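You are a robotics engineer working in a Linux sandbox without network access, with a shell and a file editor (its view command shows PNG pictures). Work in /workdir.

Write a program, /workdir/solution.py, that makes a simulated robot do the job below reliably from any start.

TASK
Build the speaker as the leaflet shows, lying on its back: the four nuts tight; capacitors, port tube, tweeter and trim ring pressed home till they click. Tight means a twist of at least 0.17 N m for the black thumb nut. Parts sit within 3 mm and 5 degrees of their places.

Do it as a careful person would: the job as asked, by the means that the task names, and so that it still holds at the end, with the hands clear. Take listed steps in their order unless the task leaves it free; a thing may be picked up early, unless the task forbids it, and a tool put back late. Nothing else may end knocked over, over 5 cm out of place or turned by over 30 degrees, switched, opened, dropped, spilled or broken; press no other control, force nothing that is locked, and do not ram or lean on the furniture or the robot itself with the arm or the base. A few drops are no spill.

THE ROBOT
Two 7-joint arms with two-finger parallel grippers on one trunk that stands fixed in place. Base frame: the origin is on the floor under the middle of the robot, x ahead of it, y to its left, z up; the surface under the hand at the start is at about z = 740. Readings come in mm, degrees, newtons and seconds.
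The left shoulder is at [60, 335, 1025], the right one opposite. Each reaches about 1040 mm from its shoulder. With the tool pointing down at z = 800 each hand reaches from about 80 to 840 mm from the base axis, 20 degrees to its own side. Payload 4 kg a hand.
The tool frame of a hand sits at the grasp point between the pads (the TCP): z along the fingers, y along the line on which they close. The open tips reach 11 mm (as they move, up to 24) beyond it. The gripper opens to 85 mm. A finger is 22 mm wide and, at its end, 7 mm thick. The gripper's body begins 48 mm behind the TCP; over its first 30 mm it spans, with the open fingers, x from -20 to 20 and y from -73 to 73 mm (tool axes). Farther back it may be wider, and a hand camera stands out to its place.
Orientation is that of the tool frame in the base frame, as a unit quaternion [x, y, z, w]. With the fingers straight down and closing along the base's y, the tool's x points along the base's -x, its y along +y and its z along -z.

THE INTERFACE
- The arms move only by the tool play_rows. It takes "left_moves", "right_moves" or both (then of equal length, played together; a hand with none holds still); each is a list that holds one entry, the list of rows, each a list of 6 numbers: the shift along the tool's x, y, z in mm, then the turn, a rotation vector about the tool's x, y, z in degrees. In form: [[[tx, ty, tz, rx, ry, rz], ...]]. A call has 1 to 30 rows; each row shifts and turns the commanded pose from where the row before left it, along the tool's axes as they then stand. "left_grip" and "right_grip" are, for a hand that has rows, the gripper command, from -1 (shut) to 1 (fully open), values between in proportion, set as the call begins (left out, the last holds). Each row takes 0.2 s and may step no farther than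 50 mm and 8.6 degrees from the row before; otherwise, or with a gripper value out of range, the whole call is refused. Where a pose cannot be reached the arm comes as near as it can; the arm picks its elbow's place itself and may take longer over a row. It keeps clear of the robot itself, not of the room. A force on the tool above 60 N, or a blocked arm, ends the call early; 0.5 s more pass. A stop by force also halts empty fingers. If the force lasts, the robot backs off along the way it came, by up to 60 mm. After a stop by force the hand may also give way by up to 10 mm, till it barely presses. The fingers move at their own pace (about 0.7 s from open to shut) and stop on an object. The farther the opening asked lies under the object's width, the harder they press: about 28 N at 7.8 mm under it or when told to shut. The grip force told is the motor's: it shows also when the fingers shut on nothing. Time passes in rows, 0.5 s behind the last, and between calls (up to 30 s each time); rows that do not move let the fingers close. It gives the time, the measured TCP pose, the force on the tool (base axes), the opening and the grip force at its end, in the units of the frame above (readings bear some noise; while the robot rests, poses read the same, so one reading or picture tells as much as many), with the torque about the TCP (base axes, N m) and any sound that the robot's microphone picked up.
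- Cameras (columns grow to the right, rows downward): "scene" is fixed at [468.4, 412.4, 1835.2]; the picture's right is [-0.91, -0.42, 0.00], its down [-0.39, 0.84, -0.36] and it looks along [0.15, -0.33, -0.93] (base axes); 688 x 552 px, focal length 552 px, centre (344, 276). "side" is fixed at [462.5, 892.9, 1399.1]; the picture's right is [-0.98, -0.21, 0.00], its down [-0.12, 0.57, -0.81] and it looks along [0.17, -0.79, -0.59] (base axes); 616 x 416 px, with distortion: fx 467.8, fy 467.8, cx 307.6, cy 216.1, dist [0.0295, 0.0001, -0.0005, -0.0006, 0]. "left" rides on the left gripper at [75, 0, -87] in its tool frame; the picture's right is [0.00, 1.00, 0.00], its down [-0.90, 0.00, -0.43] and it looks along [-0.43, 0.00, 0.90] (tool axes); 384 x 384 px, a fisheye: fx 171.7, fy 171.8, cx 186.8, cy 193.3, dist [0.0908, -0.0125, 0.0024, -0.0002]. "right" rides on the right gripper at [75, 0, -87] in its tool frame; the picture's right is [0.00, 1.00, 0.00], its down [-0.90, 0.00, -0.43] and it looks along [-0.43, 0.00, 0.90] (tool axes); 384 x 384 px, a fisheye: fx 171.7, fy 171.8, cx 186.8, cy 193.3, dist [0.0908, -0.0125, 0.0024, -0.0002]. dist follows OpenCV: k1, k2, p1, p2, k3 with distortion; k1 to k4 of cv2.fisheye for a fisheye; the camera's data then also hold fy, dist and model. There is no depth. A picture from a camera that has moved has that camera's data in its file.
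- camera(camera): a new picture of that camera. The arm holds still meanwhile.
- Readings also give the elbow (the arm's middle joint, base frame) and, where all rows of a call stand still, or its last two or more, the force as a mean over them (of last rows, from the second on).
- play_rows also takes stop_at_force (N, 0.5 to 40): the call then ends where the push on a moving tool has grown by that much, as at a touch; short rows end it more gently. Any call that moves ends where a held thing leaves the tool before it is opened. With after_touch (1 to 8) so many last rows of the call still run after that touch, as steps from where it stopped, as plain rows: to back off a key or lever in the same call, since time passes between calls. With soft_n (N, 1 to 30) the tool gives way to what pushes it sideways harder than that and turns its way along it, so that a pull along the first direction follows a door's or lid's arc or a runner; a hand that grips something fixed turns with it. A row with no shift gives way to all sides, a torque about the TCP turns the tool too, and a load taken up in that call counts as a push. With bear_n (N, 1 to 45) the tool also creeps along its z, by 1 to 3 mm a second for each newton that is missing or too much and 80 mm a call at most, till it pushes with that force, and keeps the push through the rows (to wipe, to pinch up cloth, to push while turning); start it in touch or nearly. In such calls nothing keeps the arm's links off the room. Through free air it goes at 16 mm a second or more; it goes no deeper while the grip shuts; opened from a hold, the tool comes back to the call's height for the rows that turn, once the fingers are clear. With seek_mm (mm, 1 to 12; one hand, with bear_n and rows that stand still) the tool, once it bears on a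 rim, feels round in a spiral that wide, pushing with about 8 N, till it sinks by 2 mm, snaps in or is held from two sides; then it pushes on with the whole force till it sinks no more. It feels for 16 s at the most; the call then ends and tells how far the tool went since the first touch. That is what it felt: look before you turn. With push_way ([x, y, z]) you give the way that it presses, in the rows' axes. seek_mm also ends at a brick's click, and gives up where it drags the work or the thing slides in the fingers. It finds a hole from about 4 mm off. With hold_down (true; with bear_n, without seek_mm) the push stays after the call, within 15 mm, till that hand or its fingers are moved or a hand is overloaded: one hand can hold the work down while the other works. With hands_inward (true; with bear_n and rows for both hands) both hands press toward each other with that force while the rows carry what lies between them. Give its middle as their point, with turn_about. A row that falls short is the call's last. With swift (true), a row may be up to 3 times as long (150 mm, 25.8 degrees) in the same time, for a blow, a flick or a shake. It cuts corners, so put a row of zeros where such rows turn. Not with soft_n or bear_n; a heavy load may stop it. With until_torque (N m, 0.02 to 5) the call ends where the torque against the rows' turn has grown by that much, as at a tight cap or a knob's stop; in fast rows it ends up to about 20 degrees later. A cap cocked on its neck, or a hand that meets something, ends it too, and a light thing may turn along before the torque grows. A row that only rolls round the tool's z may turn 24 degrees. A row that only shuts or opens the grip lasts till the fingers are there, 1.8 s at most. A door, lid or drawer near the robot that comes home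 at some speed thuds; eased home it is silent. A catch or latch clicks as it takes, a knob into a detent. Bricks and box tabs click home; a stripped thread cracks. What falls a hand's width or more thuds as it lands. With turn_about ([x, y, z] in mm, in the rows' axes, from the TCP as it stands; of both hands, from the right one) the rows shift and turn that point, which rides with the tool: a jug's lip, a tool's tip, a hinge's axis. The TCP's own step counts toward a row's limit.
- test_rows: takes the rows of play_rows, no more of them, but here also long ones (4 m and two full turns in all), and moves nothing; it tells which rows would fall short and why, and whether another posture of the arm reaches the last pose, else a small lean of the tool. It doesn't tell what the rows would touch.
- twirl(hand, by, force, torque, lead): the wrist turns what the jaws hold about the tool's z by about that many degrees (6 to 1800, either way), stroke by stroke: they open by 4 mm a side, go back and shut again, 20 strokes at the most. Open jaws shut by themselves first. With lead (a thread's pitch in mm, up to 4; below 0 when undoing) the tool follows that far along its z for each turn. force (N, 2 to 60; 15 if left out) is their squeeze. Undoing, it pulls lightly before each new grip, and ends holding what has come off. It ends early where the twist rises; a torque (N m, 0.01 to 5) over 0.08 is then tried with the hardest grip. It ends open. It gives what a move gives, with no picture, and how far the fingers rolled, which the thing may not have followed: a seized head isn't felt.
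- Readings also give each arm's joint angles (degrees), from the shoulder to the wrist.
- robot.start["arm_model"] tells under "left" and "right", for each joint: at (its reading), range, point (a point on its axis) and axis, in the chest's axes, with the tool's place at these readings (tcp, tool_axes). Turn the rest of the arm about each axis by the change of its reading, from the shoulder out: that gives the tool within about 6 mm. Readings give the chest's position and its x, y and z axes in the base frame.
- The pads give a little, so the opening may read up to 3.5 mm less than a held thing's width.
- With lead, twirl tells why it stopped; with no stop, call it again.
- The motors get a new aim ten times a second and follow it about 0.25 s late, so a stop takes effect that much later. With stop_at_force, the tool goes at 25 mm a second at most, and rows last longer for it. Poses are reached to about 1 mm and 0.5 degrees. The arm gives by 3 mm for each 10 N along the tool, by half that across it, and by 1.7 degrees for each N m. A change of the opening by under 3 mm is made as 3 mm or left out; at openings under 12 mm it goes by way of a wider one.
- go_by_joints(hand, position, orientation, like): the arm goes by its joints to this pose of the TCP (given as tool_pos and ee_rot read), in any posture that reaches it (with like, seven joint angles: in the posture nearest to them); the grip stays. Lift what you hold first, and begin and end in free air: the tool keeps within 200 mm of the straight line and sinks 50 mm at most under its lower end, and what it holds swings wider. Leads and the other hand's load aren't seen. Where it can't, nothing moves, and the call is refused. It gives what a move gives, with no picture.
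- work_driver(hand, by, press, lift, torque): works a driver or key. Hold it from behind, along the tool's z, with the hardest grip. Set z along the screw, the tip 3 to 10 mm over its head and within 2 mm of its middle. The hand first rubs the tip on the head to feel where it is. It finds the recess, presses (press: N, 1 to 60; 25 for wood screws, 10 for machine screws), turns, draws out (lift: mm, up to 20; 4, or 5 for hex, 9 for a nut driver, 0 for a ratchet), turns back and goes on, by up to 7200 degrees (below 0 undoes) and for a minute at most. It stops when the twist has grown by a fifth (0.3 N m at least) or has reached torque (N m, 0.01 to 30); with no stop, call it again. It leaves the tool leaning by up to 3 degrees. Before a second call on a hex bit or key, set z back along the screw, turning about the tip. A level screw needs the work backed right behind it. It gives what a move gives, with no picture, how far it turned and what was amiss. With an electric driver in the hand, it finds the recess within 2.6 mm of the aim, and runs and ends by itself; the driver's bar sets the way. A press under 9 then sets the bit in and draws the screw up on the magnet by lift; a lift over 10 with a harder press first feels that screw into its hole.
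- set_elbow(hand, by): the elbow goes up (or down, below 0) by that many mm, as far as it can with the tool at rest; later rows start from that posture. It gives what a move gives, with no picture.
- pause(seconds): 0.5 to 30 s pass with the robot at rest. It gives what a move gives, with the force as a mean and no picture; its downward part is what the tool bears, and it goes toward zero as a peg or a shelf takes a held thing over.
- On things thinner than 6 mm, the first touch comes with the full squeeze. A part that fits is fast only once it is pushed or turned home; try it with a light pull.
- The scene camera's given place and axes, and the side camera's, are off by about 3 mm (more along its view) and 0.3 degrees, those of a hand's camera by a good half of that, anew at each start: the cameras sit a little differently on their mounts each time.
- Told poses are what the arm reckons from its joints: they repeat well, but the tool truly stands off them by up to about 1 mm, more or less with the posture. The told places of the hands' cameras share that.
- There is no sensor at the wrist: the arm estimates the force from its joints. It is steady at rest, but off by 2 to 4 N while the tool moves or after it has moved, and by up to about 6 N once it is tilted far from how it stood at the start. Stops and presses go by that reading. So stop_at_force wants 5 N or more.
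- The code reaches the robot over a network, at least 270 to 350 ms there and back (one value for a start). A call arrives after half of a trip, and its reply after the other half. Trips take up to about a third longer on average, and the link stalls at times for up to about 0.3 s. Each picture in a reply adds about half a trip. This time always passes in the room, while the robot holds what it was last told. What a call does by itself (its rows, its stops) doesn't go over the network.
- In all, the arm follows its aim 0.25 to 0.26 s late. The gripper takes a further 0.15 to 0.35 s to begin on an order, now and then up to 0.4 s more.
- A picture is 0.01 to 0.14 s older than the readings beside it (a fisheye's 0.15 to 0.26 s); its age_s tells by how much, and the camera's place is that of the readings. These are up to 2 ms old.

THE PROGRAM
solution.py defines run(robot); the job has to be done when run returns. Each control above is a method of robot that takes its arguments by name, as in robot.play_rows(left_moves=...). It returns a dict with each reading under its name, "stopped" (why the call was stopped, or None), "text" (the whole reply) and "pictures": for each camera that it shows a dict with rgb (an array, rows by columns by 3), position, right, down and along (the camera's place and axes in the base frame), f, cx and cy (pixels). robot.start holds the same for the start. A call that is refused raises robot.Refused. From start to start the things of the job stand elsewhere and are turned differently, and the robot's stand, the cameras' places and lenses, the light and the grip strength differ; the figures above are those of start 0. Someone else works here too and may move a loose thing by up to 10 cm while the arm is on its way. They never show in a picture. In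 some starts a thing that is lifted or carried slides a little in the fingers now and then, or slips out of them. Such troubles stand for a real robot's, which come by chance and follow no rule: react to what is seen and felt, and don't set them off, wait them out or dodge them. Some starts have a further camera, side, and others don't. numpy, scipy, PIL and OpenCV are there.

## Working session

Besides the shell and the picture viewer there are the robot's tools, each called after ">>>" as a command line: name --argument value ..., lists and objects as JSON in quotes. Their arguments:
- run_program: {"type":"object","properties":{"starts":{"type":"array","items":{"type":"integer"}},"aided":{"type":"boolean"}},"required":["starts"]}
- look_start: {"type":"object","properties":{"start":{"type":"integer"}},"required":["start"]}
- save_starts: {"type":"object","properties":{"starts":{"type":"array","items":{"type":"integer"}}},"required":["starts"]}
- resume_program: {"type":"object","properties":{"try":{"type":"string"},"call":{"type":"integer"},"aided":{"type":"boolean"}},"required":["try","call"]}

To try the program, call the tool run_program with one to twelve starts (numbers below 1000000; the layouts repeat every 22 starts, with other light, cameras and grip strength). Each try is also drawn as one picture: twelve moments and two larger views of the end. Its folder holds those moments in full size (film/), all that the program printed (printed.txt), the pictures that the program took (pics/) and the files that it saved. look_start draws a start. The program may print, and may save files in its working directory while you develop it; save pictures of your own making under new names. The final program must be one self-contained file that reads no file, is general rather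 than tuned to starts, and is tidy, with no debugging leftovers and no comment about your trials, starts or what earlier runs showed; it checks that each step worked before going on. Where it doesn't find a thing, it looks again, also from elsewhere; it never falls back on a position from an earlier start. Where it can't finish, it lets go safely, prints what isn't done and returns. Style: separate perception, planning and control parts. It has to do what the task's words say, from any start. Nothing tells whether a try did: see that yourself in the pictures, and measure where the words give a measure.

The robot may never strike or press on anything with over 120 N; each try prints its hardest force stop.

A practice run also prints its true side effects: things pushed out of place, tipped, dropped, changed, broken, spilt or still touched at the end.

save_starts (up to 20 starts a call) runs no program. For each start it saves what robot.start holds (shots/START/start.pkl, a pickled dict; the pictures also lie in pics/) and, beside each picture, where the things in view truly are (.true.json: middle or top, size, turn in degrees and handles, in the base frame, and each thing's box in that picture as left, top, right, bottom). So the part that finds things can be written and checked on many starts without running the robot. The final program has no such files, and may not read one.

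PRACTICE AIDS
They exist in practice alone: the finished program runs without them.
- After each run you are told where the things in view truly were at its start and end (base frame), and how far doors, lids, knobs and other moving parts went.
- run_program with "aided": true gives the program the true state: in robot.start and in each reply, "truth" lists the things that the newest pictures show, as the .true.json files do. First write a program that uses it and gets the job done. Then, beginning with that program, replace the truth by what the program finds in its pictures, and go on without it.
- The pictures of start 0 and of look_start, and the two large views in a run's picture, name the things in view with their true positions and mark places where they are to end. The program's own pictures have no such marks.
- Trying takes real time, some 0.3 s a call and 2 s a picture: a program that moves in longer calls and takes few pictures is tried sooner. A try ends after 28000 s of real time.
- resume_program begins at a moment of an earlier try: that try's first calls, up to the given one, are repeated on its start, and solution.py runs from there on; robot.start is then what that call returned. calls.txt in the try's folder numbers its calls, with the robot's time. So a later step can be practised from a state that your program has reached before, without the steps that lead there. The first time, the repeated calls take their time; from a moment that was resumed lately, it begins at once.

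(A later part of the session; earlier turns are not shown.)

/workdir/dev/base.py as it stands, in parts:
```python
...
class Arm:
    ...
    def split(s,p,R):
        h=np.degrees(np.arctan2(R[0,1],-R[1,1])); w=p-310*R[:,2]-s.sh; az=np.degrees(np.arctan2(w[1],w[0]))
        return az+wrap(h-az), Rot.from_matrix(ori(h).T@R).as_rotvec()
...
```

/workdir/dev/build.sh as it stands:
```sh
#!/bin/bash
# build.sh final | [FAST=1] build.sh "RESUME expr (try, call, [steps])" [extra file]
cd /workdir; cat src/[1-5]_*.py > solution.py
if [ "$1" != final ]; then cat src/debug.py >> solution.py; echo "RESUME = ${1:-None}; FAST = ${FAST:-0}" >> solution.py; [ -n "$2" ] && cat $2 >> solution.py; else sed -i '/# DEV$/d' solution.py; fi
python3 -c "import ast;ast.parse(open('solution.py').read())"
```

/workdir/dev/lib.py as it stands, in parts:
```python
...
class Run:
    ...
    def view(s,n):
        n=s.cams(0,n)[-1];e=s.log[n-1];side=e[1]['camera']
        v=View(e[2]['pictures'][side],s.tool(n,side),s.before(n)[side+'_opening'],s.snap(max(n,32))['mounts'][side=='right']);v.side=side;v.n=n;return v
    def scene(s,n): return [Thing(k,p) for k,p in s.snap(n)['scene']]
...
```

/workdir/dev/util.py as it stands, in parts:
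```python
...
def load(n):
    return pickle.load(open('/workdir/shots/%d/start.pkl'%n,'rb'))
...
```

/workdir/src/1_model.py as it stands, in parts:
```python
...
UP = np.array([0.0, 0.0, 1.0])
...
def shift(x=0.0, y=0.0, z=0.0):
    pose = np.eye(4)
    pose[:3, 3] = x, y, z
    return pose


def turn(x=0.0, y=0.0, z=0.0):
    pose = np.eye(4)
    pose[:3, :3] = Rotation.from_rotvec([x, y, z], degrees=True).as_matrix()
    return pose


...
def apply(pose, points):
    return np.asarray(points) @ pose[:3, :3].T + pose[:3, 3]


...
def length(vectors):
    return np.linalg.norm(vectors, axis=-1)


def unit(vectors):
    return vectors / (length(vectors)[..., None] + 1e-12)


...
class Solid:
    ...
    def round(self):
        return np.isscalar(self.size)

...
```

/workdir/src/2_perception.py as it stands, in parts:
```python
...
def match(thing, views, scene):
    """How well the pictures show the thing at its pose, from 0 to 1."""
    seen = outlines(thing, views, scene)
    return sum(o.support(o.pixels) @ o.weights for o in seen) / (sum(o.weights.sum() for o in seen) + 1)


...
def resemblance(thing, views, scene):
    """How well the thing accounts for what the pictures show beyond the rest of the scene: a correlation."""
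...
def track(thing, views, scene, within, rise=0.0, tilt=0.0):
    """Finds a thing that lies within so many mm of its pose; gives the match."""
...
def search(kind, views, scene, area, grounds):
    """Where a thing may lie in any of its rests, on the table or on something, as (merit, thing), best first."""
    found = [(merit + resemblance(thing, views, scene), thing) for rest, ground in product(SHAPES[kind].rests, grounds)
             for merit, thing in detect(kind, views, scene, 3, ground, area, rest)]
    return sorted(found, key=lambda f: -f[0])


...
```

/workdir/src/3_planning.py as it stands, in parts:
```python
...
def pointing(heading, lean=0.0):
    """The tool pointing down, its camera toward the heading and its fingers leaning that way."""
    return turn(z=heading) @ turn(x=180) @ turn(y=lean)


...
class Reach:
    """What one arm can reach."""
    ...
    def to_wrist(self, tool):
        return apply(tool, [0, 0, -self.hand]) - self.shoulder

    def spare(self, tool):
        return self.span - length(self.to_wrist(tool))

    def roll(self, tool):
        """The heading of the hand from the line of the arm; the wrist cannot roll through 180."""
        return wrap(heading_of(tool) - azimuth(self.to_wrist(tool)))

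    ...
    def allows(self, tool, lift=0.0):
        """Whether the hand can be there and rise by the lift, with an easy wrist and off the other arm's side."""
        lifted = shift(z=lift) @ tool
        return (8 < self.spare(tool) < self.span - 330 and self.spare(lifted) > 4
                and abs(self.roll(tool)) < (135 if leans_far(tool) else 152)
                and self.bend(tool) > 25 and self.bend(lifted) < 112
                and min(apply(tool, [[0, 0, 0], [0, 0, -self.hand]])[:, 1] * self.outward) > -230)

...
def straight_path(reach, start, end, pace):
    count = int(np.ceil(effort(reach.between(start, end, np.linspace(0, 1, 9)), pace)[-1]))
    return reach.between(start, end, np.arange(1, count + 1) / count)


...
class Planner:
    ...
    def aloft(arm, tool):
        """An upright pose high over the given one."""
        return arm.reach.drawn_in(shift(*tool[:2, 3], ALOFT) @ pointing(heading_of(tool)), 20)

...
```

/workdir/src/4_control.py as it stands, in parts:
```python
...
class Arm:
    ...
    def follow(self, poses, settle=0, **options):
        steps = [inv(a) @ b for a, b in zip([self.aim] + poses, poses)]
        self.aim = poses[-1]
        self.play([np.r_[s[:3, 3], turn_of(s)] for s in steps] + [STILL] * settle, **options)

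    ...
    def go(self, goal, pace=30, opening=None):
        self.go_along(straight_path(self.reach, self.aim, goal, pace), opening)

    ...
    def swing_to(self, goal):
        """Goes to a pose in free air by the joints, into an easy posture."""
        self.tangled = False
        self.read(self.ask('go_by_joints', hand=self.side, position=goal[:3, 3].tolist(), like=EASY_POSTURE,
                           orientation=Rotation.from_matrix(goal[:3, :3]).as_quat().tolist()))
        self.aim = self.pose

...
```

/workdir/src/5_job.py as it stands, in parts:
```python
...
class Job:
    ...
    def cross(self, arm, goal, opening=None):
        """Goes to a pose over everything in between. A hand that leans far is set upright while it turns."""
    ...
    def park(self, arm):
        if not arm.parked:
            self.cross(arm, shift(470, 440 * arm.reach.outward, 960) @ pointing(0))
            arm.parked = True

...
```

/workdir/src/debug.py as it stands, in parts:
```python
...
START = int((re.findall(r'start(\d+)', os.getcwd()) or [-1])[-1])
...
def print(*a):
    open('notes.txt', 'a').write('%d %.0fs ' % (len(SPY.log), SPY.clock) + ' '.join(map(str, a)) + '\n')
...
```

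View /workdir/pics/a.png

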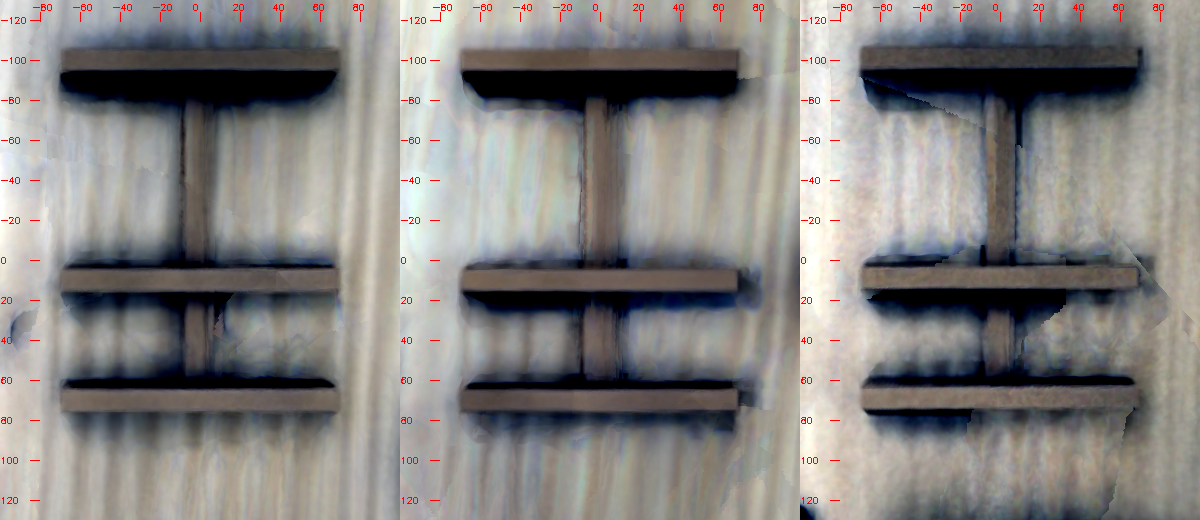

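```bash
cd /workdir; cat > dev/x_lean.py <<'E'
EXP_STARTS = (0, 1, 2, 3)
def experiment(job):
    rng = np.random.default_rng(START + 10)
    arm = job.arms[START % 2]; out = arm.reach.outward
    job.park(job.arms[1 - START % 2])
    J = lambda: np.round(SPY.log[-1][2][arm.side + '_joint angles']).astype(int).tolist()
    data = []
    for k in range(110):
        while True:
            h, lean = rng.uniform(-180, 180), rng.choice([-50, -40, -30, 40, 50, 50, 60, 60, 70, 70])
            goal = shift(rng.uniform(520, 900), rng.uniform(-400, 400), 900) @ pointing(h, lean)
            if arm.reach.allows(goal) and arm.reach.allows(shift(z=-130) @ goal, 100) and (goal[0, 3] < 780 or goal[1, 3] > 0): break
        up = job.planner.aloft(arm, goal)
        try:
            arm.go(up); j0 = J()
            arm.go(goal); j1 = J()
            arm.go(up); j2 = J()
            data.append((goal, j0, j1, j2))
        except Setback as e:
            print(k, e, lean, round(arm.reach.roll(goal)), J()); data.append((goal, None, J(), None)); j2 = [0] * 5 + [-1]
            arm.follow(straight_path(arm.reach, arm.aim, job.planner.aloft(arm, arm.aim), 30), settle=2); arm.aim = arm.pose
        if j2[5] < 0:
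            here = arm.pose
            opts = dict(same=here, home=shift(520, 335 * out, 980) @ pointing(0), fwd=shift(780, 335 * out, 1040) @ pointing(0, 50),
                        high=shift(450, 335 * out, 1100) @ pointing(0), mid=shift(680, 300 * out, 1000) @ pointing(0, 25))
            res = []
            for name in rng.permutation(list(opts)):
                try: arm.swing_to(opts[name]); res.append('%s OK %s' % (name, J())); break
                except Setback: res.append(name + ' no')
            print(k, 'flipped', j2, res)
            arm.follow(straight_path(arm.reach, arm.aim, job.planner.aloft(arm, arm.aim), 30), settle=2); arm.aim = arm.pose
    pickle.dump(data, open('data.pkl', 'wb'))
E
FAST=1 dev/build.sh None dev/x_lean.py
```

```text
(no output)
```

>>> run_program --starts '[0,1]' --aided true

```text
start 0: the program ran to its end; ended at 1008 s after 333 calls; force stops 0; side effects: none; picture: runs/018_start0/film.png
truly, at the start (base frame, mm): speaker cabinet middle [640.0, 45.0, 787.0], turned -90.0 degrees; crossover board middle [686.0, -166.0, 750.0], turned -79.0 degrees; copper coil middle [650.0, -307.0, 748.0], turned -68.0 degrees; damping pad middle [576.0, -145.0, 752.0], turned -83.0 degrees; damping pad middle [589.0, -258.0, 752.0], turned -98.0 degrees; cross brace middle [626.0, -386.0, 755.0], turned -89.0 degrees; dowel middle [523.0, -184.0, 759.0], turned -91.0 degrees; dowel middle [522.0, -224.0, 759.0], turned -91.0 degrees; dowel middle [522.0, -264.0, 759.0], turned -91.0 degrees; speaker baffle middle [645.0, 336.0, 760.0], turned -90.0 degrees; woofer middle [830.0, 198.0, 773.0], turned -85.0 degrees; yellow capacitor middle [709.0, -297.0, 752.0], turned -87.0 degrees; yellow capacitor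 middle [727.0, -390.0, 752.0], turned -84.0 degrees; black thumb nut middle [534.0, 443.0, 747.0], turned -78.0 degrees; black thumb nut middle [518.0, 369.0, 747.0], turned -93.0 degrees; black thumb nut middle [523.0, 221.0, 747.0], turned -90.0 degrees
truly, at the end (base frame, mm): speaker cabinet middle [640.0, 45.0, 787.0], turned -90.0 degrees; crossover board middle [686.0, -166.0, 750.0], turned -79.0 degrees; copper coil middle [650.0, -307.0, 748.0], turned -68.0 degrees; damping pad middle [576.0, -145.0, 752.0], turned -83.0 degrees; damping pad middle [589.0, -258.0, 752.0], turned -98.0 degrees; cross brace middle [626.0, -386.0, 755.0], turned -89.0 degrees; dowel middle [523.0, -184.0, 759.0], turned -91.0 degrees; dowel middle [522.0, -224.0, 759.0], turned -91.0 degrees; dowel middle [522.0, -264.0, 759.0], turned -91.0 degrees; dowel middle [521.0, -304.0, 759.0], turned -91.0 degrees; speaker baffle middle [645.0, 336.0, 760.0], turned -90.0 degrees; woofer middle [830.0, 198.0, 773.0], turned -85.0 degrees; yellow capacitor middle [709.0, -297.0, 752.0], turned -87.0 degrees; yellow capacitor middle [727.0, -390.0, 752.0], turned -84.0 degrees; black thumb nut middle [534.0, 443.0, 747.0], turned -78.0 degrees; black thumb nut middle [518.0, 369.0, 747.0], turned -93.0 degrees

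start 1: the program ran to its end; ended at 1036 s after 333 calls; force stops 0; side effects: none; picture: runs/018_start1/film.png
truly, at the start (base frame, mm): speaker cabinet middle [655.0, 32.0, 787.0], turned -97.0 degrees; crossover board middle [672.0, -181.0, 750.0], turned -80.0 degrees; copper coil middle [664.0, -307.0, 748.0], turned -65.0 degrees; damping pad middle [595.0, -160.0, 752.0], turned -87.0 degrees; damping pad middle [595.0, -270.0, 752.0], turned -95.0 degrees; cross brace middle [609.0, -410.0, 755.0], turned -98.0 degrees; dowel middle [539.0, -148.0, 759.0], turned -92.0 degrees; dowel middle [537.0, -188.0, 759.0], turned -92.0 degrees; dowel middle [536.0, -228.0, 759.0], turned -92.0 degrees; dowel middle [534.0, -268.0, 759.0], turned -92.0 degrees; speaker baffle middle [654.0, 382.0, 760.0], turned -89.0 degrees; woofer middle [861.0, 261.0, 773.0], turned -61.0 degrees; yellow capacitor middle [594.0, -337.0, 752.0], turned -68.0 degrees; yellow capacitor middle [718.0, -297.0, 752.0], turned -71.0 degrees; black thumb nut middle [541.0, 493.0, 747.0], turned -68.0 degrees; black thumb nut middle [539.0, 377.0, 747.0], turned -103.0 degrees
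truly, at the end (base frame, mm): speaker cabinet middle [655.0, 32.0, 787.0], turned -97.0 degrees; crossover board middle [672.0, -181.0, 750.0], turned -80.0 degrees; copper coil middle [664.0, -307.0, 748.0], turned -65.0 degrees; damping pad middle [595.0, -160.0, 752.0], turned -87.0 degrees; damping pad middle [595.0, -270.0, 752.0], turned -95.0 degrees; cross brace middle [609.0, -410.0, 755.0], turned -98.0 degrees; dowel middle [539.0, -148.0, 759.0], turned -92.0 degrees; dowel middle [537.0, -188.0, 759.0], turned -92.0 degrees; dowel middle [536.0, -228.0, 759.0], turned -92.0 degrees; dowel middle [534.0, -268.0, 759.0], turned -92.0 degrees; speaker baffle middle [654.0, 382.0, 760.0], turned -89.0 degrees; woofer middle [861.0, 261.0, 773.0], turned -61.0 degrees; yellow capacitor middle [594.0, -337.0, 752.0], turned -68.0 degrees; yellow capacitor middle [718.0, -297.0, 752.0], turned -71.0 degrees; black thumb nut middle [541.0, 493.0, 747.0], turned -68.0 degrees; black thumb nut middle [539.0, 377.0, 747.0], turned -103.0 degrees
```

```bash
cd /workdir/dev; cat ../runs/018*/notes.txt | cut -c1-170; cat > t23.py <<'E'
from lib import *
rows=[]
for s in (0,1):
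    r=Run('018_start%d'%s);R=Reach(r.start,['left','right'][s])
    for goal,j0,j1,j2 in pickle.load(open('../runs/018_start%d/data.pkl'%s,'rb')):
        away=R.to_wrist(goal);c=(away@away+R.forearm**2-(R.span-R.forearm)**2)/(2*length(away)*R.forearm)
        side=unit(np.cross(UP,away));fore=unit(apply(turn(*np.degrees(np.arccos(c))*side),away));z=goal[:3,2]
        rows.append((round(np.degrees(np.arctan2(z@np.cross(side,fore),z@fore))),round(np.degrees(np.arcsin(z@side))),round(np.degrees(np.arcsin(goal[2,0]))),round(R.roll(goal)),round(R.spare(goal)),j1[2],j1[4],j1[5],'FAIL' if j2 is None else 'FLIP' if j2[5]<0 else ''))
rows.sort()
for q in rows:
    if q[-1]: print(*q)
print(np.histogram([q[0] for q in rows],range(-60,121,15)))
E
python3 t23.py
```

```text
333 1007s END real 761 cpu 4
333 1036s END real 787 cpu 3
(array([ 6, 14, 20, 14, 22, 31, 27, 22, 21, 21, 11,  9]), array([-60, -45, -30, -15,   0,  15,  30,  45,  60,  75,  90, 105, 120]))
```

```bash
cd /workdir/dev; export OMP_NUM_THREADS=1; cat > t24.py <<'E'
import re,glob,numpy as np,collections
V=lambda s:np.array(s.split(),float)
T=collections.defaultdict(list);F=collections.defaultdict(list)
for f in sorted(glob.glob('../runs/01[57]_*/notes.txt')):
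    g=[];e=[];last=None
    for l in open(f):
        if '017_start21' in f and int(l.split()[0])>500: break
        m=re.search(r'guess ([-\d.]+) \[(.*?)\]',l)
        if m:
            if e and len(e)>=len(g): pass
            g=g[:len(e)] if (last=='e') else g
            g.append(float(m[1]));last='g'
        m=re.findall(r'([-\d.]+) \[(.*?)\] t',l) if 'examine' in l else None
        if m:
            a,b=m[0],m[-1];q=b if float(b[0])>float(a[0])+.07 else a;e.append((float(q[0]),V(q[1])));last='e'
        m=re.search(r'found (\w+) (?:[\d.]+ )?\[(.*?)\]',l)
        if m: kind,at=m[1],V(m[2])
        m=re.search(r'TRUE \[(?:\(\[(.*?)\])?',l)
        if m:
            tr=V(m[1].replace(',',' ')) if m[1] and kind!='nut' else at
            for gm,(em,p) in zip(g,e): (T if np.linalg.norm(p-tr)<10 else F)[kind].append((gm,em,*p[:2]))
            g=[];e=[]
for k in T:
    t=np.array(T[k]);print(k,len(t),'true lowest',sorted((round(a+b,2),a,b) for a,b in t[:,:2].tolist())[:4])
    if F[k]: print('     false highest',sorted({(round(a+b,2),a,b,int(x),int(y)) for a,b,x,y in F[k]})[::-1][:9])
E
python3 t24.py; cat > t25.py <<'E'
from lib import *
import re,collections
D=collections.defaultdict(list)
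for name in sys.argv[1:]:
    name=name.split('/')[-1];r=Run(name)
    for l in open('../runs/%s/notes.txt'%name):
        m=re.match(r'(\d+) \d+s +sight (\w+) ([\d.]+)',l)
        if not m or (name=='017_start21' and int(m[1])>500): continue
        n=int(m[1]);v=r.view(n);sc=r.scene(n-1);tip=apply(v.tool,[0,0,60]);t=min((t for t in sc if t.kind==m[2]),key=lambda t:length(t.middle-tip))
        q=track(t,[v],sc,6);D[t.kind].append((round(q,2),round(resemblance(t,[v],[o for o in sc if o is not t]),2),name[1:3]+'/'+name[9:],n))
    del r
for k,v in D.items():
    a=np.array([x[:2] for x in v]);print(k,len(v),np.median(a,0),[' '.join(map(str,x)) for x in sorted(v) if x[0]<.45 or x[1]<.6*np.median(a[:,1])][:12])
E
python3 t25.py ../runs/017* ../runs/013* > /tmp/o1 & python3 t25.py ../runs/015* ../runs/014* > /tmp/o2; wait; cat /tmp/o1; echo; cat /tmp/o2
```

```text
coil 6 true lowest [(3.34, 2.21, 1.13), (3.35, 2.21, 1.14), (3.37, 2.2, 1.17), (3.39, 2.19, 1.2)]
brace 12 true lowest [(2.31, 1.59, 0.72), (2.33, 1.58, 0.75), (2.34, 1.69, 0.65), (2.36, 1.64, 0.72)]
     false highest [(1.37, 0.78, 0.59, 718, -399), (1.04, 0.86, 0.18, 654, -380), (1.03, 0.95, 0.08, 791, -342), (1.02, 0.54, 0.48, 684, -280), (1.0, 0.85, 0.15, 785, -441), (0.95, 0.82, 0.13, 834, -309), (0.95, 0.82, 0.13, 620, -515), (0.91, 0.79, 0.12, 755, 33), (0.83, 0.74, 0.09, 762, -506)]
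capacitor 48 true lowest [(1.67, 0.99, 0.68), (1.68, 0.93, 0.75), (1.71, 1.02, 0.69), (1.72, 1.06, 0.66)]
     false highest [(2.92, 2.11, 0.81, 889, -250), (1.67, 1.15, 0.52, 712, -394), (1.58, 0.95, 0.63, 1065, 265), (1.56, 1.2, 0.36, 719, -391), (1.46, 0.98, 0.48, 797, 388), (1.45, 1.06, 0.39, 837, 210), (1.44, 1.16, 0.28, 715, -388), (1.43, 0.98, 0.45, 975, -83), (1.36, 0.96, 0.4, 821, 298)]
board 6 true lowest [(3.21, 2.18, 1.03), (3.23, 2.19, 1.04), (3.29, 2.21, 1.08), (3.34, 2.18, 1.16)]
pad 10 true lowest [(2.85, 1.94, 0.91), (2.86, 2.0, 0.86), (2.88, 2.07, 0.81), (2.94, 2.09, 0.85)]
dowel 17 true lowest [(1.51, 1.07, 0.44), (1.63, 1.17, 0.46), (1.7, 1.23, 0.47), (1.76, 1.16, 0.6)]
     false highest [(1.5, 1.1, 0.4, 595, 41), (1.42, 1.02, 0.4, 657, 56), (1.41, 1.13, 0.28, 625, 42), (1.38, 1.03, 0.35, 624, 22), (1.3, 1.1, 0.2, 580, -278), (1.26, 1.05, 0.21, 660, -233), (1.24, 0.91, 0.33, 698, 13), (1.22, 1.05, 0.17, 659, -234), (1.22, 1.0, 0.22, 634, -267)]
baffle 5 true lowest [(2.94, 1.83, 1.11), (2.95, 1.83, 1.12), (2.98, 1.87, 1.11), (3.04, 1.88, 1.16)]
nut 20 true lowest [(2.26, 1.3, 0.96), (2.74, 1.8, 0.94), (2.76, 1.66, 1.1), (2.87, 1.72, 1.15)]
port 12 true lowest [(1.83, 0.66, 1.17), (1.85, 0.68, 1.17), (3.12, 2.01, 1.11), (3.13, 2.02, 1.11)]
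     false highest [(1.52, 1.35, 0.17, 1011, 702), (1.51, 1.35, 0.16, 1009, 702), (1.51, 1.34, 0.17, 1081, 703), (1.5, 1.34, 0.16, 1080, 703), (1.5, 1.33, 0.17, 1010, 702), (1.32, 1.16, 0.16, 623, 753), (1.32, 1.16, 0.16, 622, 747), (1.3, 1.14, 0.16, 623, 752)]
woofer 1 true lowest [(3.47, 2.32, 1.15)]
ring 2 true lowest [(3.65, 2.49, 1.16), (3.75, 2.5, 1.25)]
tweeter 3 true lowest [(3.44, 2.25, 1.19), (3.61, 2.39, 1.22), (3.65, 2.4, 1.25)]
board 16 [0.74 0.92] ['0.32 0.5 17/20 35', '0.32 0.55 17/20 37']
capacitor 48 [0.65 0.73] ['0.07 -0.13 17/36 249', '0.07 0.08 17/36 170', '0.11 -0.12 17/36 173', '0.15 -0.14 17/36 251', '0.54 0.22 17/20 345']
coil 12 [0.72 0.81] []
pad 29 [0.69 0.81] []
brace 18 [0.61 0.35] []
holder 36 [0.55 0.68] ['0.41 0.59 13/8 168', '0.42 0.61 13/10 164', '0.43 0.64 13/3 173']
dowel 8 [0.55 0.47] ['0.34 0.38 17/25 322', '0.4 0.4 17/24 341']
baffle 12 [0.57 0.71] []
nut 57 [0.76 0.83] ['0.01 0.09 17/21 459', '0.03 0.07 17/21 457', '0.89 0.08 17/21 359']
tweeter 6 [0.84 0.82] []
port 3 [0.78 0.83] []
woofer 2 [0.8  0.89] []
ring 3 [0.74 0.79] []

board 20 [0.73 0.92] ['0.07 -0.07 14/13 44', '0.12 0.29 14/13 42']
capacitor 77 [0.66 0.75] ['0.29 0.37 15/17 340', '0.29 0.46 15/17 338', '0.33 0.6 15/17 299', '0.35 0.62 15/17 297', '0.41 0.63 15/17 241', '0.42 0.2 15/17 207', '0.42 0.65 15/17 160', '0.44 0.47 15/17 149']
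coil 16 [0.72 0.8 ] []
pad 33 [0.66 0.78] ['0.02 -0.01 14/12 103', '0.02 0.01 14/12 105']
brace 42 [0.61 0.34] ['0.06 -0.23 15/20 454', '0.07 0.15 15/13 198', '0.09 -0.07 15/20 398', '0.11 0.01 15/20 400', '0.11 0.08 15/20 452', '0.14 0.09 15/36 415', '0.17 0.01 15/13 200', '0.19 -0.11 15/36 417', '0.58 0.2 15/20 342', '0.61 0.16 15/21 332', '0.65 0.15 14/5 201']
holder 42 [0.56 0.66] []
dowel 29 [0.52 0.47] ['0.37 0.4 15/21 493', '0.39 0.34 15/20 651', '0.4 0.21 15/36 533', '0.4 0.56 15/19 459', '0.44 0.56 15/19 406', '0.47 0.14 15/19 551', '0.51 0.13 15/20 627', '0.51 0.21 15/20 731', '0.53 0.17 15/20 768', '0.56 0.12 15/20 779', '0.58 0.14 15/20 790', '0.59 0.15 15/20 705']
baffle 9 [0.58 0.72] []
nut 48 [0.78 0.82] []
tweeter 7 [0.87 0.83] []
port 12 [0.8  0.83] []
woofer 8 [0.87 0.9 ] []
ring 8 [0.75 0.79] []
```

```bash
cd /workdir; ls; wc -l src/*; cat src/1_model.py
```

```text
dev
pics
runs
shots
solution.py
src
start0
  357 src/1_model.py
  510 src/2_perception.py
  419 src/3_planning.py
  146 src/4_control.py
  426 src/5_job.py
   60 src/debug.py
 1918 total
"""Builds the kit speaker with two arms.

The file has five parts: the shapes of the kit and of the hand, perception (fitting those shapes
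to the hand cameras' pictures), planning (grasps, reach and clearance), control (arm motions) and
the job itself. Lengths are in mm, angles in degrees, and poses are 4 x 4 matrices in the base frame.
"""
from dataclasses import dataclass, replace
from functools import cached_property, lru_cache
from itertools import islice, product

import cv2
import numpy as np
from scipy import fft
from scipy.spatial.transform import Rotation

# ======================================================================================
# Shapes
# ======================================================================================

TABLE = 740.0
UP = np.array([0.0, 0.0, 1.0])
SIGNS = (-1, 1)


def shift(x=0.0, y=0.0, z=0.0):
    pose = np.eye(4)
    pose[:3, 3] = x, y, z
    return pose


def turn(x=0.0, y=0.0, z=0.0):
    pose = np.eye(4)
    pose[:3, :3] = Rotation.from_rotvec([x, y, z], degrees=True).as_matrix()
    return pose


def turn_of(pose):
    return Rotation.from_matrix(pose[:3, :3]).as_rotvec(degrees=True)


def inv(pose):
    return np.linalg.inv(pose)


def apply(pose, points):
    return np.asarray(points) @ pose[:3, :3].T + pose[:3, 3]


def twisted(pose, twist, pivot):
    """The pose after a shift (twist[:3]) and a turn (twist[3:]) about the pivot."""
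    return shift(*(pivot + twist[:3])) @ turn(*twist[3:]) @ shift(*-pivot) @ pose


def length(vectors):
    return np.linalg.norm(vectors, axis=-1)


def unit(vectors):
    return vectors / (length(vectors)[..., None] + 1e-12)


def wrap(angle):
    return (angle + 180) % 360 - 180


def azimuth(vector):
    return np.degrees(np.arctan2(vector[1], vector[0]))


def angle_between(a, b):
    return np.degrees(np.arccos(np.clip(unit(a) @ unit(b), -1, 1)))


@dataclass(frozen=True)
class Solid:
    """An upright cylinder (size: radius) or box (size: half sides), with round holes (x, y, r)."""
    paint: str
    z: tuple
    size: object
    at: tuple = (0, 0)
    holes: tuple = ()
    bore: str = None
    exact: bool = True

    @property
    def round(self):
        return np.isscalar(self.size)

    def distance(self, points):
        """Signed distance of points from the surface."""
        flat = points[..., :2] - self.at
        if self.round:
            side = length(flat) - self.size
        else:
            over = abs(flat) - self.size
            side = length(np.maximum(over, 0)) + np.minimum(over.max(-1), 0)
        for x, y, r in self.holes:
            side = np.maximum(side, r - length(points[..., :2] - (x, y)))
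        cap = np.maximum(self.z[0] - points[..., 2], points[..., 2] - self.z[1])
        return np.hypot(np.maximum(side, 0), np.maximum(cap, 0)) + np.minimum(np.maximum(side, cap), 0)

    def hit(self, eye, rays):
        """Where rays from the eye meet it: distance and face (0 end, 1 bore, 2 and 3 sides)."""
        def slab(axis, low, high):
            a, b = (low - eye[axis]) / rays[:, axis], (high - eye[axis]) / rays[:, axis]
            return np.minimum(a, b), np.maximum(a, b)

        def tube(x, y, r):
            start = eye[:2] - (x, y)
            a, b = rays[:, 0] ** 2 + rays[:, 1] ** 2, rays[:, :2] @ start
            gap = b * b - a * (start @ start - r * r)
            root = np.where(gap > 0, np.sqrt(abs(gap)), -1e9)
            return (-b - root) / a, (-b + root) / a

        rays = np.where(abs(rays) < 1e-9, 1e-9, rays)
        near, far = slab(2, *self.z)
        face = np.zeros(len(rays), int)
        if self.round:
            sides = [tube(*self.at, self.size)]
        else:
            sides = [slab(k, self.at[k] - self.size[k], self.at[k] + self.size[k]) for k in (0, 1)]
        for k, (enter, leave) in enumerate(sides):
            face[enter > near] = 2 + k
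            near, far = np.maximum(near, enter), np.minimum(far, leave)
        for hole in self.holes:
            enter, leave = tube(*hole)
            within = (enter <= near) & (near <= leave)
            near, face = np.where(within, leave, near), np.where(within, 1, face)
        return np.where((near < far) & (near > 0), near, np.inf), face

    def edges(self, eye):
        """Short pieces (middle, extent) of its rims and of its upright edges as seen from the eye."""
        def circle(x, y, r, z):
            a = np.linspace(0, 2 * np.pi, int(np.clip(2.5 * r, 16, 64)), endpoint=False)
            return np.c_[x + r * np.cos(a), y + r * np.sin(a), z + 0 * a, r * a[1] * np.c_[-np.sin(a), np.cos(a), 0 * a]]

        def line(a, b):
            a, b = np.array(a, float), np.array(b, float)
            count = int(np.clip(length(b - a) / 4, 1, 24))
            share = (np.arange(count)[:, None] + 0.5) / count
            return np.c_[a + share * (b - a), np.tile((b - a) / count, (count, 1))]

        found = [circle(*hole, z) for hole in self.holes for z in self.z]
        if self.round:
            found += [circle(*self.at, self.size, z) for z in self.z]
            away = eye[:2] - self.at
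            spread = np.arccos(min(1, self.size / (length(away) + 1e-9)))
            angles = [np.arctan2(away[1], away[0]) + s * spread for s in SIGNS]
            corners = [self.at + self.size * np.array([np.cos(a), np.sin(a)]) for a in angles]
        else:
            corners = [self.at + np.multiply(s, self.size) for s in ((1, 1), (-1, 1), (-1, -1), (1, -1))]
            found += [line((*corners[k - 1], z), (*corners[k], z)) for k in range(4) for z in self.z]
        if self.z[1] - self.z[0] > 5:
            found += [line((*c, self.z[0]), (*c, self.z[1])) for c in corners]
        return np.vstack(found)


@dataclass(frozen=True)
class Shape:
    paint: str  # of its tell-tale outline,
    level: float  # which lies at this height
    repeats: int  # how often it is the same in a turn; 0 if it is round
    solids: tuple
    falls: tuple = ()  # turns that it may lie in after a fall, the easiest to undo first
    flips: bool = False  # whether it is the same upside down

    @cached_property
    def rests(self):
        return [np.eye(4)] + [turn(*fall) for fall in self.falls]

    @cached_property
    def twins(self):
        """The moves in its own frame that leave it looking the same."""
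        ends = [np.eye(4)] + [shift(z=self.height) @ turn(x=180)] * self.flips
        return [turn(z=angle) @ end for end in ends for angle in range(0, 360, 360 // (self.repeats or 24))]

    @cached_property
    def height(self):
        return max(s.z[1] for s in self.solids)

    @cached_property
    def radius(self):
        return max(length(s.at) + s.size if s.round else length(np.abs(s.at) + s.size) for s in self.solids)

    @cached_property
    def size(self):
        return np.hypot(self.radius, self.height / 2)

    @cached_property
    def points(self):
        return np.vstack([solid.edges(np.array([1e3, 0, 0]))[:, :3] for solid in self.solids])

    def distance(self, points):
        return np.min([s.distance(points) for s in self.solids], axis=0)

    def resting(self, attitude):
        """Its pose when it lies turned that way on the plane z = 0, with its middle over the origin."""
        middle = apply(attitude, [0, 0, self.height / 2])
        return shift(*-middle[:2], -apply(attitude, self.points)[:, 2].min()) @ attitude


def bore(r, x=0, y=0):
    return ((x, y, r),)


STUDS = ((-113, 63), (-113, -63), (113, -63), (113, 63))
DOWEL_HOLES = ((-75, 72.5), (-75, -72.5), (50, 72.5), (50, -72.5))
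SOCKETS = ((8, 22), (8, -22))
POST = (-22, 0)
BRACE_SLOT = 3.0
WOOFER_HOLE, TWEETER_HOLE, PORT_HOLE = (-55, 0), (42, 0), (96, 0)
STAND_HEIGHT = 14
HOLDER_PLACES = tuple((x, 0, 4) for x in (-60, -20, 20, 60))

SHAPES = {
    'cabinet': Shape('brown', 74.5, 1, (
        Solid('wood', (0, 9), (115, 65), exact=False),
        *(Solid('brown', (0, 75), (130, 7.5), (0, 72.5 * s), bore='shadow',
                holes=tuple((x, y, 4.15) for x, y in DOWEL_HOLES if y * s > 0)) for s in SIGNS),
        *(Solid('brown', (0, 75), (7.5, 65), (122.5 * s, 0)) for s in SIGNS),
        *(Solid('wood', (9, 75), (7, 7), (108 * s, 58 * t), exact=False) for s in SIGNS for t in SIGNS),
        *(Solid('wood', (9, 66), (2, 4.5), (BRACE_SLOT + 8.5 * s, 60.5 * t), exact=False) for s in SIGNS for t in SIGNS),
        *(Solid('metal', (75, 95), 3, at, exact=False) for at in STUDS),
        *(Solid('metal', (9, 27), 2.5, (23, 27 * s), exact=False) for s in SIGNS))),
    'baffle': Shape('grey', 11.5, 1, (
        Solid('grey', (0, 12), (130, 80), holes=(
            (*WOOFER_HOLE, 43.7), (*TWEETER_HOLE, 19.3), (*PORT_HOLE, 15.3),
            *((*at, 3.6) for at in STUDS), *((*at, 4.4) for at in DOWEL_HOLES))),)),
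    'stand': Shape('wood', 13.5, 2, (Solid('wood', (0, STAND_HEIGHT), (110, 70), exact=False),)),
    'board': Shape('green', 1.2, 1, (
        Solid('green', (0, 1.7), (45, 35), holes=((-37, 27, 3.2), (-37, -27, 3.2))),
        *(Solid('black', (1.7, 10), 10.7, at, bore(8.4, *at)) for at in SOCKETS),
        Solid('white', (1.7, 20.3), 3.8, POST),
        Solid('orange', (1.7, 19), (6.5, 10), (36, 0), exact=False))),
    'holder': Shape('brown', 13.5, 2, (Solid('brown', (0, 14), (80, 15)),)),
    'woofer': Shape('yellow', 45.5, 0, (
        Solid('black', (0, 30), 29, exact=False), Solid('black', (30, 44), 42, holes=bore(37), exact=False),
        Solid('yellow', (30, 46), 37, exact=False), Solid('black', (44.3, 48.8), 52.3, holes=bore(36)),
        Solid('metal', (41, 67), 11, exact=False)), ((0, 62),)),
    'ring': Shape('black', 9, 0, (
        Solid('black', (0, 10.7), 60.1, holes=bore(53)), Solid('black', (3.7, 9.3), 54, holes=bore(45.7)),
        Solid('black', (9.3, 12), 56, holes=bore(50), exact=False))),
    'tweeter': Shape('black', 31, 0, (
        Solid('table', (0, 23), 18.7, exact=False), Solid('black', (23, 31.6), 25.8),
        Solid('yellow', (31.6, 32.8), 16), Solid('black', (32.8, 39), 11, exact=False)), ((0, 73), (0, 165))),
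    'port': Shape('black', 54, 0, (
        Solid('black', (0, 1), 13), Solid('black', (1, 44.6), 14.4), Solid('black', (44.6, 54.4), 19.8)),
        ((0, 83), (0, 180))),
    'pad': Shape('foam', 23, 2, (
        Solid('foam', (0, 25), (35, 15), exact=False), Solid('foam', (1, 24), (37.3, 16.7))),
        ((0, 90), (90, 0)), flips=True),
    'coil': Shape('black', 15.5, 0, (
        Solid('black', (0, 1), 16, holes=bore(4.9)), Solid('copper', (1, 15), 15, holes=bore(5), exact=False),
        Solid('black', (15, 16), 15.9, holes=bore(4.9))), ((0, 90),), flips=True),
    'nut': Shape('black', 13, 0, (
        Solid('black', (0, 4.5), 7, holes=bore(3), bore='shadow'),
        Solid('black', (4.5, 14), 12.3, holes=bore(3), bore='shadow')), ((0, 90), (0, 180))),
    'capacitor': Shape('yellow', 16, 0, (
        Solid('yellow', (0, 2.5), 6.5), Solid('yellow', (2.5, 23.9), 8), Solid('metal', (23.9, 24), 6)),
        ((0, 90), (0, 180))),
    'brace': Shape('wood', 29, 2, (Solid('wood', (0, 29.7), (6, 64)),), ((90, 0), (0, 90)), flips=True),
    'dowel': Shape('wood', 29, 0, (Solid('wood', (0, 30), 3), Solid('wood', (0.8, 29.2), 3.9)), ((0, 90),), flips=True),
}
KIT = (('baffle', 1), ('woofer', 1), ('ring', 1), ('board', 1), ('holder', 1), ('pad', 2), ('tweeter', 1),
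       ('port', 1), ('coil', 1), ('nut', 4), ('capacitor', 2), ('brace', 1))


class Thing:
    """A shape at a pose, which is kept relative to its host; its origin is the middle of its underside."""

    def __init__(self, kind, local, host=None):
        self.kind, self.shape = kind, SHAPES[kind]
        self.local, self.host = local, host
        self.haunts = []  # poses at which it is worth looking for if it gets lost
        self.finds = []  # places where it was found after that

    @property
    def pose(self):
        return self.local if self.host is None else self.host.pose @ self.local

    @pose.setter
    def pose(self, pose):
        self.local = pose if self.host is None else inv(self.host.pose) @ pose

    @property
    def middle(self):
        return apply(self.pose, [0, 0, self.shape.height / 2])

    @property
    def points(self):
        return apply(self.pose, self.shape.points)

    @property
    def tilt(self):
        return angle_between(self.pose[:3, 2], UP)

    @property
    def rest(self):
        """Which of its shape's rests it is nearest to; 0 is upright."""
        ups = [(self.pose @ twin)[2, :3] for twin in self.shape.twins]
        return int(np.argmax([max(up @ rest[2, :3] for up in ups) for rest in self.shape.rests]))

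    def lies_at(self, pose, above):
        """Whether it has that pose, but for standing up to so much higher."""
        off = self.pose[:3, 3] - pose[:3, 3]
        turned = min(length(turn_of(inv(pose) @ self.pose @ twin)) for twin in self.shape.twins)
        return length(off[:2]) < 3 and -3 < off[2] < above and turned < 9

    def put_at(self, pose):
        """It now lies loose at this pose."""
        self.host = None
        self.local = pose @ self.shape.twins[-1] if self.shape.flips and pose[2, 2] < 0 else pose

    def ride_on(self, host):
        """From now on it moves with the host: another thing, an arm, or None for the table."""
        pose = self.pose
        self.host = host
        self.pose = pose

    def distance(self, points):
        return self.shape.distance(apply(inv(self.pose), points))

    def overlap(self, other):
        """How deep the two would lie in each other."""
        if length(self.middle - other.middle) > self.shape.size + other.shape.size:
            return 0.0
        cores = [(t.middle + share * (t.points - t.middle), o) for t, o in ((self, other), (other, self)) for share in (1, 0.6)]
        return -min(o.distance(points[t.distance(points) < 0.5]).min(initial=0)
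                    for (points, o), t in zip(cores, (self, self, other, other)))


def fingertip(opening):
    """How far the fingertips reach beyond the TCP."""
    return np.sqrt(57.15 ** 2 - (opening / 2 - 5.7) ** 2) - 32.9


def hand_blocks(opening):
    """The links of the gripper and its palm, each as a cloud of points in the tool frame."""
    def block(a, b, thick, wide):
        a, b = np.array(a, float), np.array(b, float)
        across = unit(b - a)[::-1] * (thick, -thick)
        steps = np.linspace(0, 1, int(length(b - a) / 6) + 2)
        return np.array([(x, *(a + t * (b - a) + s * across))
                         for x in np.linspace(-wide, wide, 5) for t in steps for s in SIGNS])

    pad, tip = opening / 2, fingertip(opening)
    swing = np.arcsin(36.8 / 57.15) - np.arcsin((pad - 5.7) / 57.15) - 0.12
    knee = (30.6 + 31.7 * np.cos(swing), -84.4 + 31.7 * np.sin(swing))
    finger = [block((pad + 3.5, tip), (pad + 3.5, tip - 38), 3.5, 11),
              block((pad + 6, tip - 14), (pad + 11, tip - 42), 5.5, 8),
              block((pad + 1, tip - 44), (pad + 29, tip - 53), 6, 13.5),
              block((12.7, -78), (pad + 9, tip - 42), 7.5, 19.5),
              block(knee, (pad + 25, tip - 51), 6, 13.5)]
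    palm = [block((y, z), (y, -150), 13, wide) for y in (-25, 0, 25) for z, wide in ((-47, 18), (-68, 37))]
    return finger + [points * (1, -1, 1) for points in finger] + palm
```

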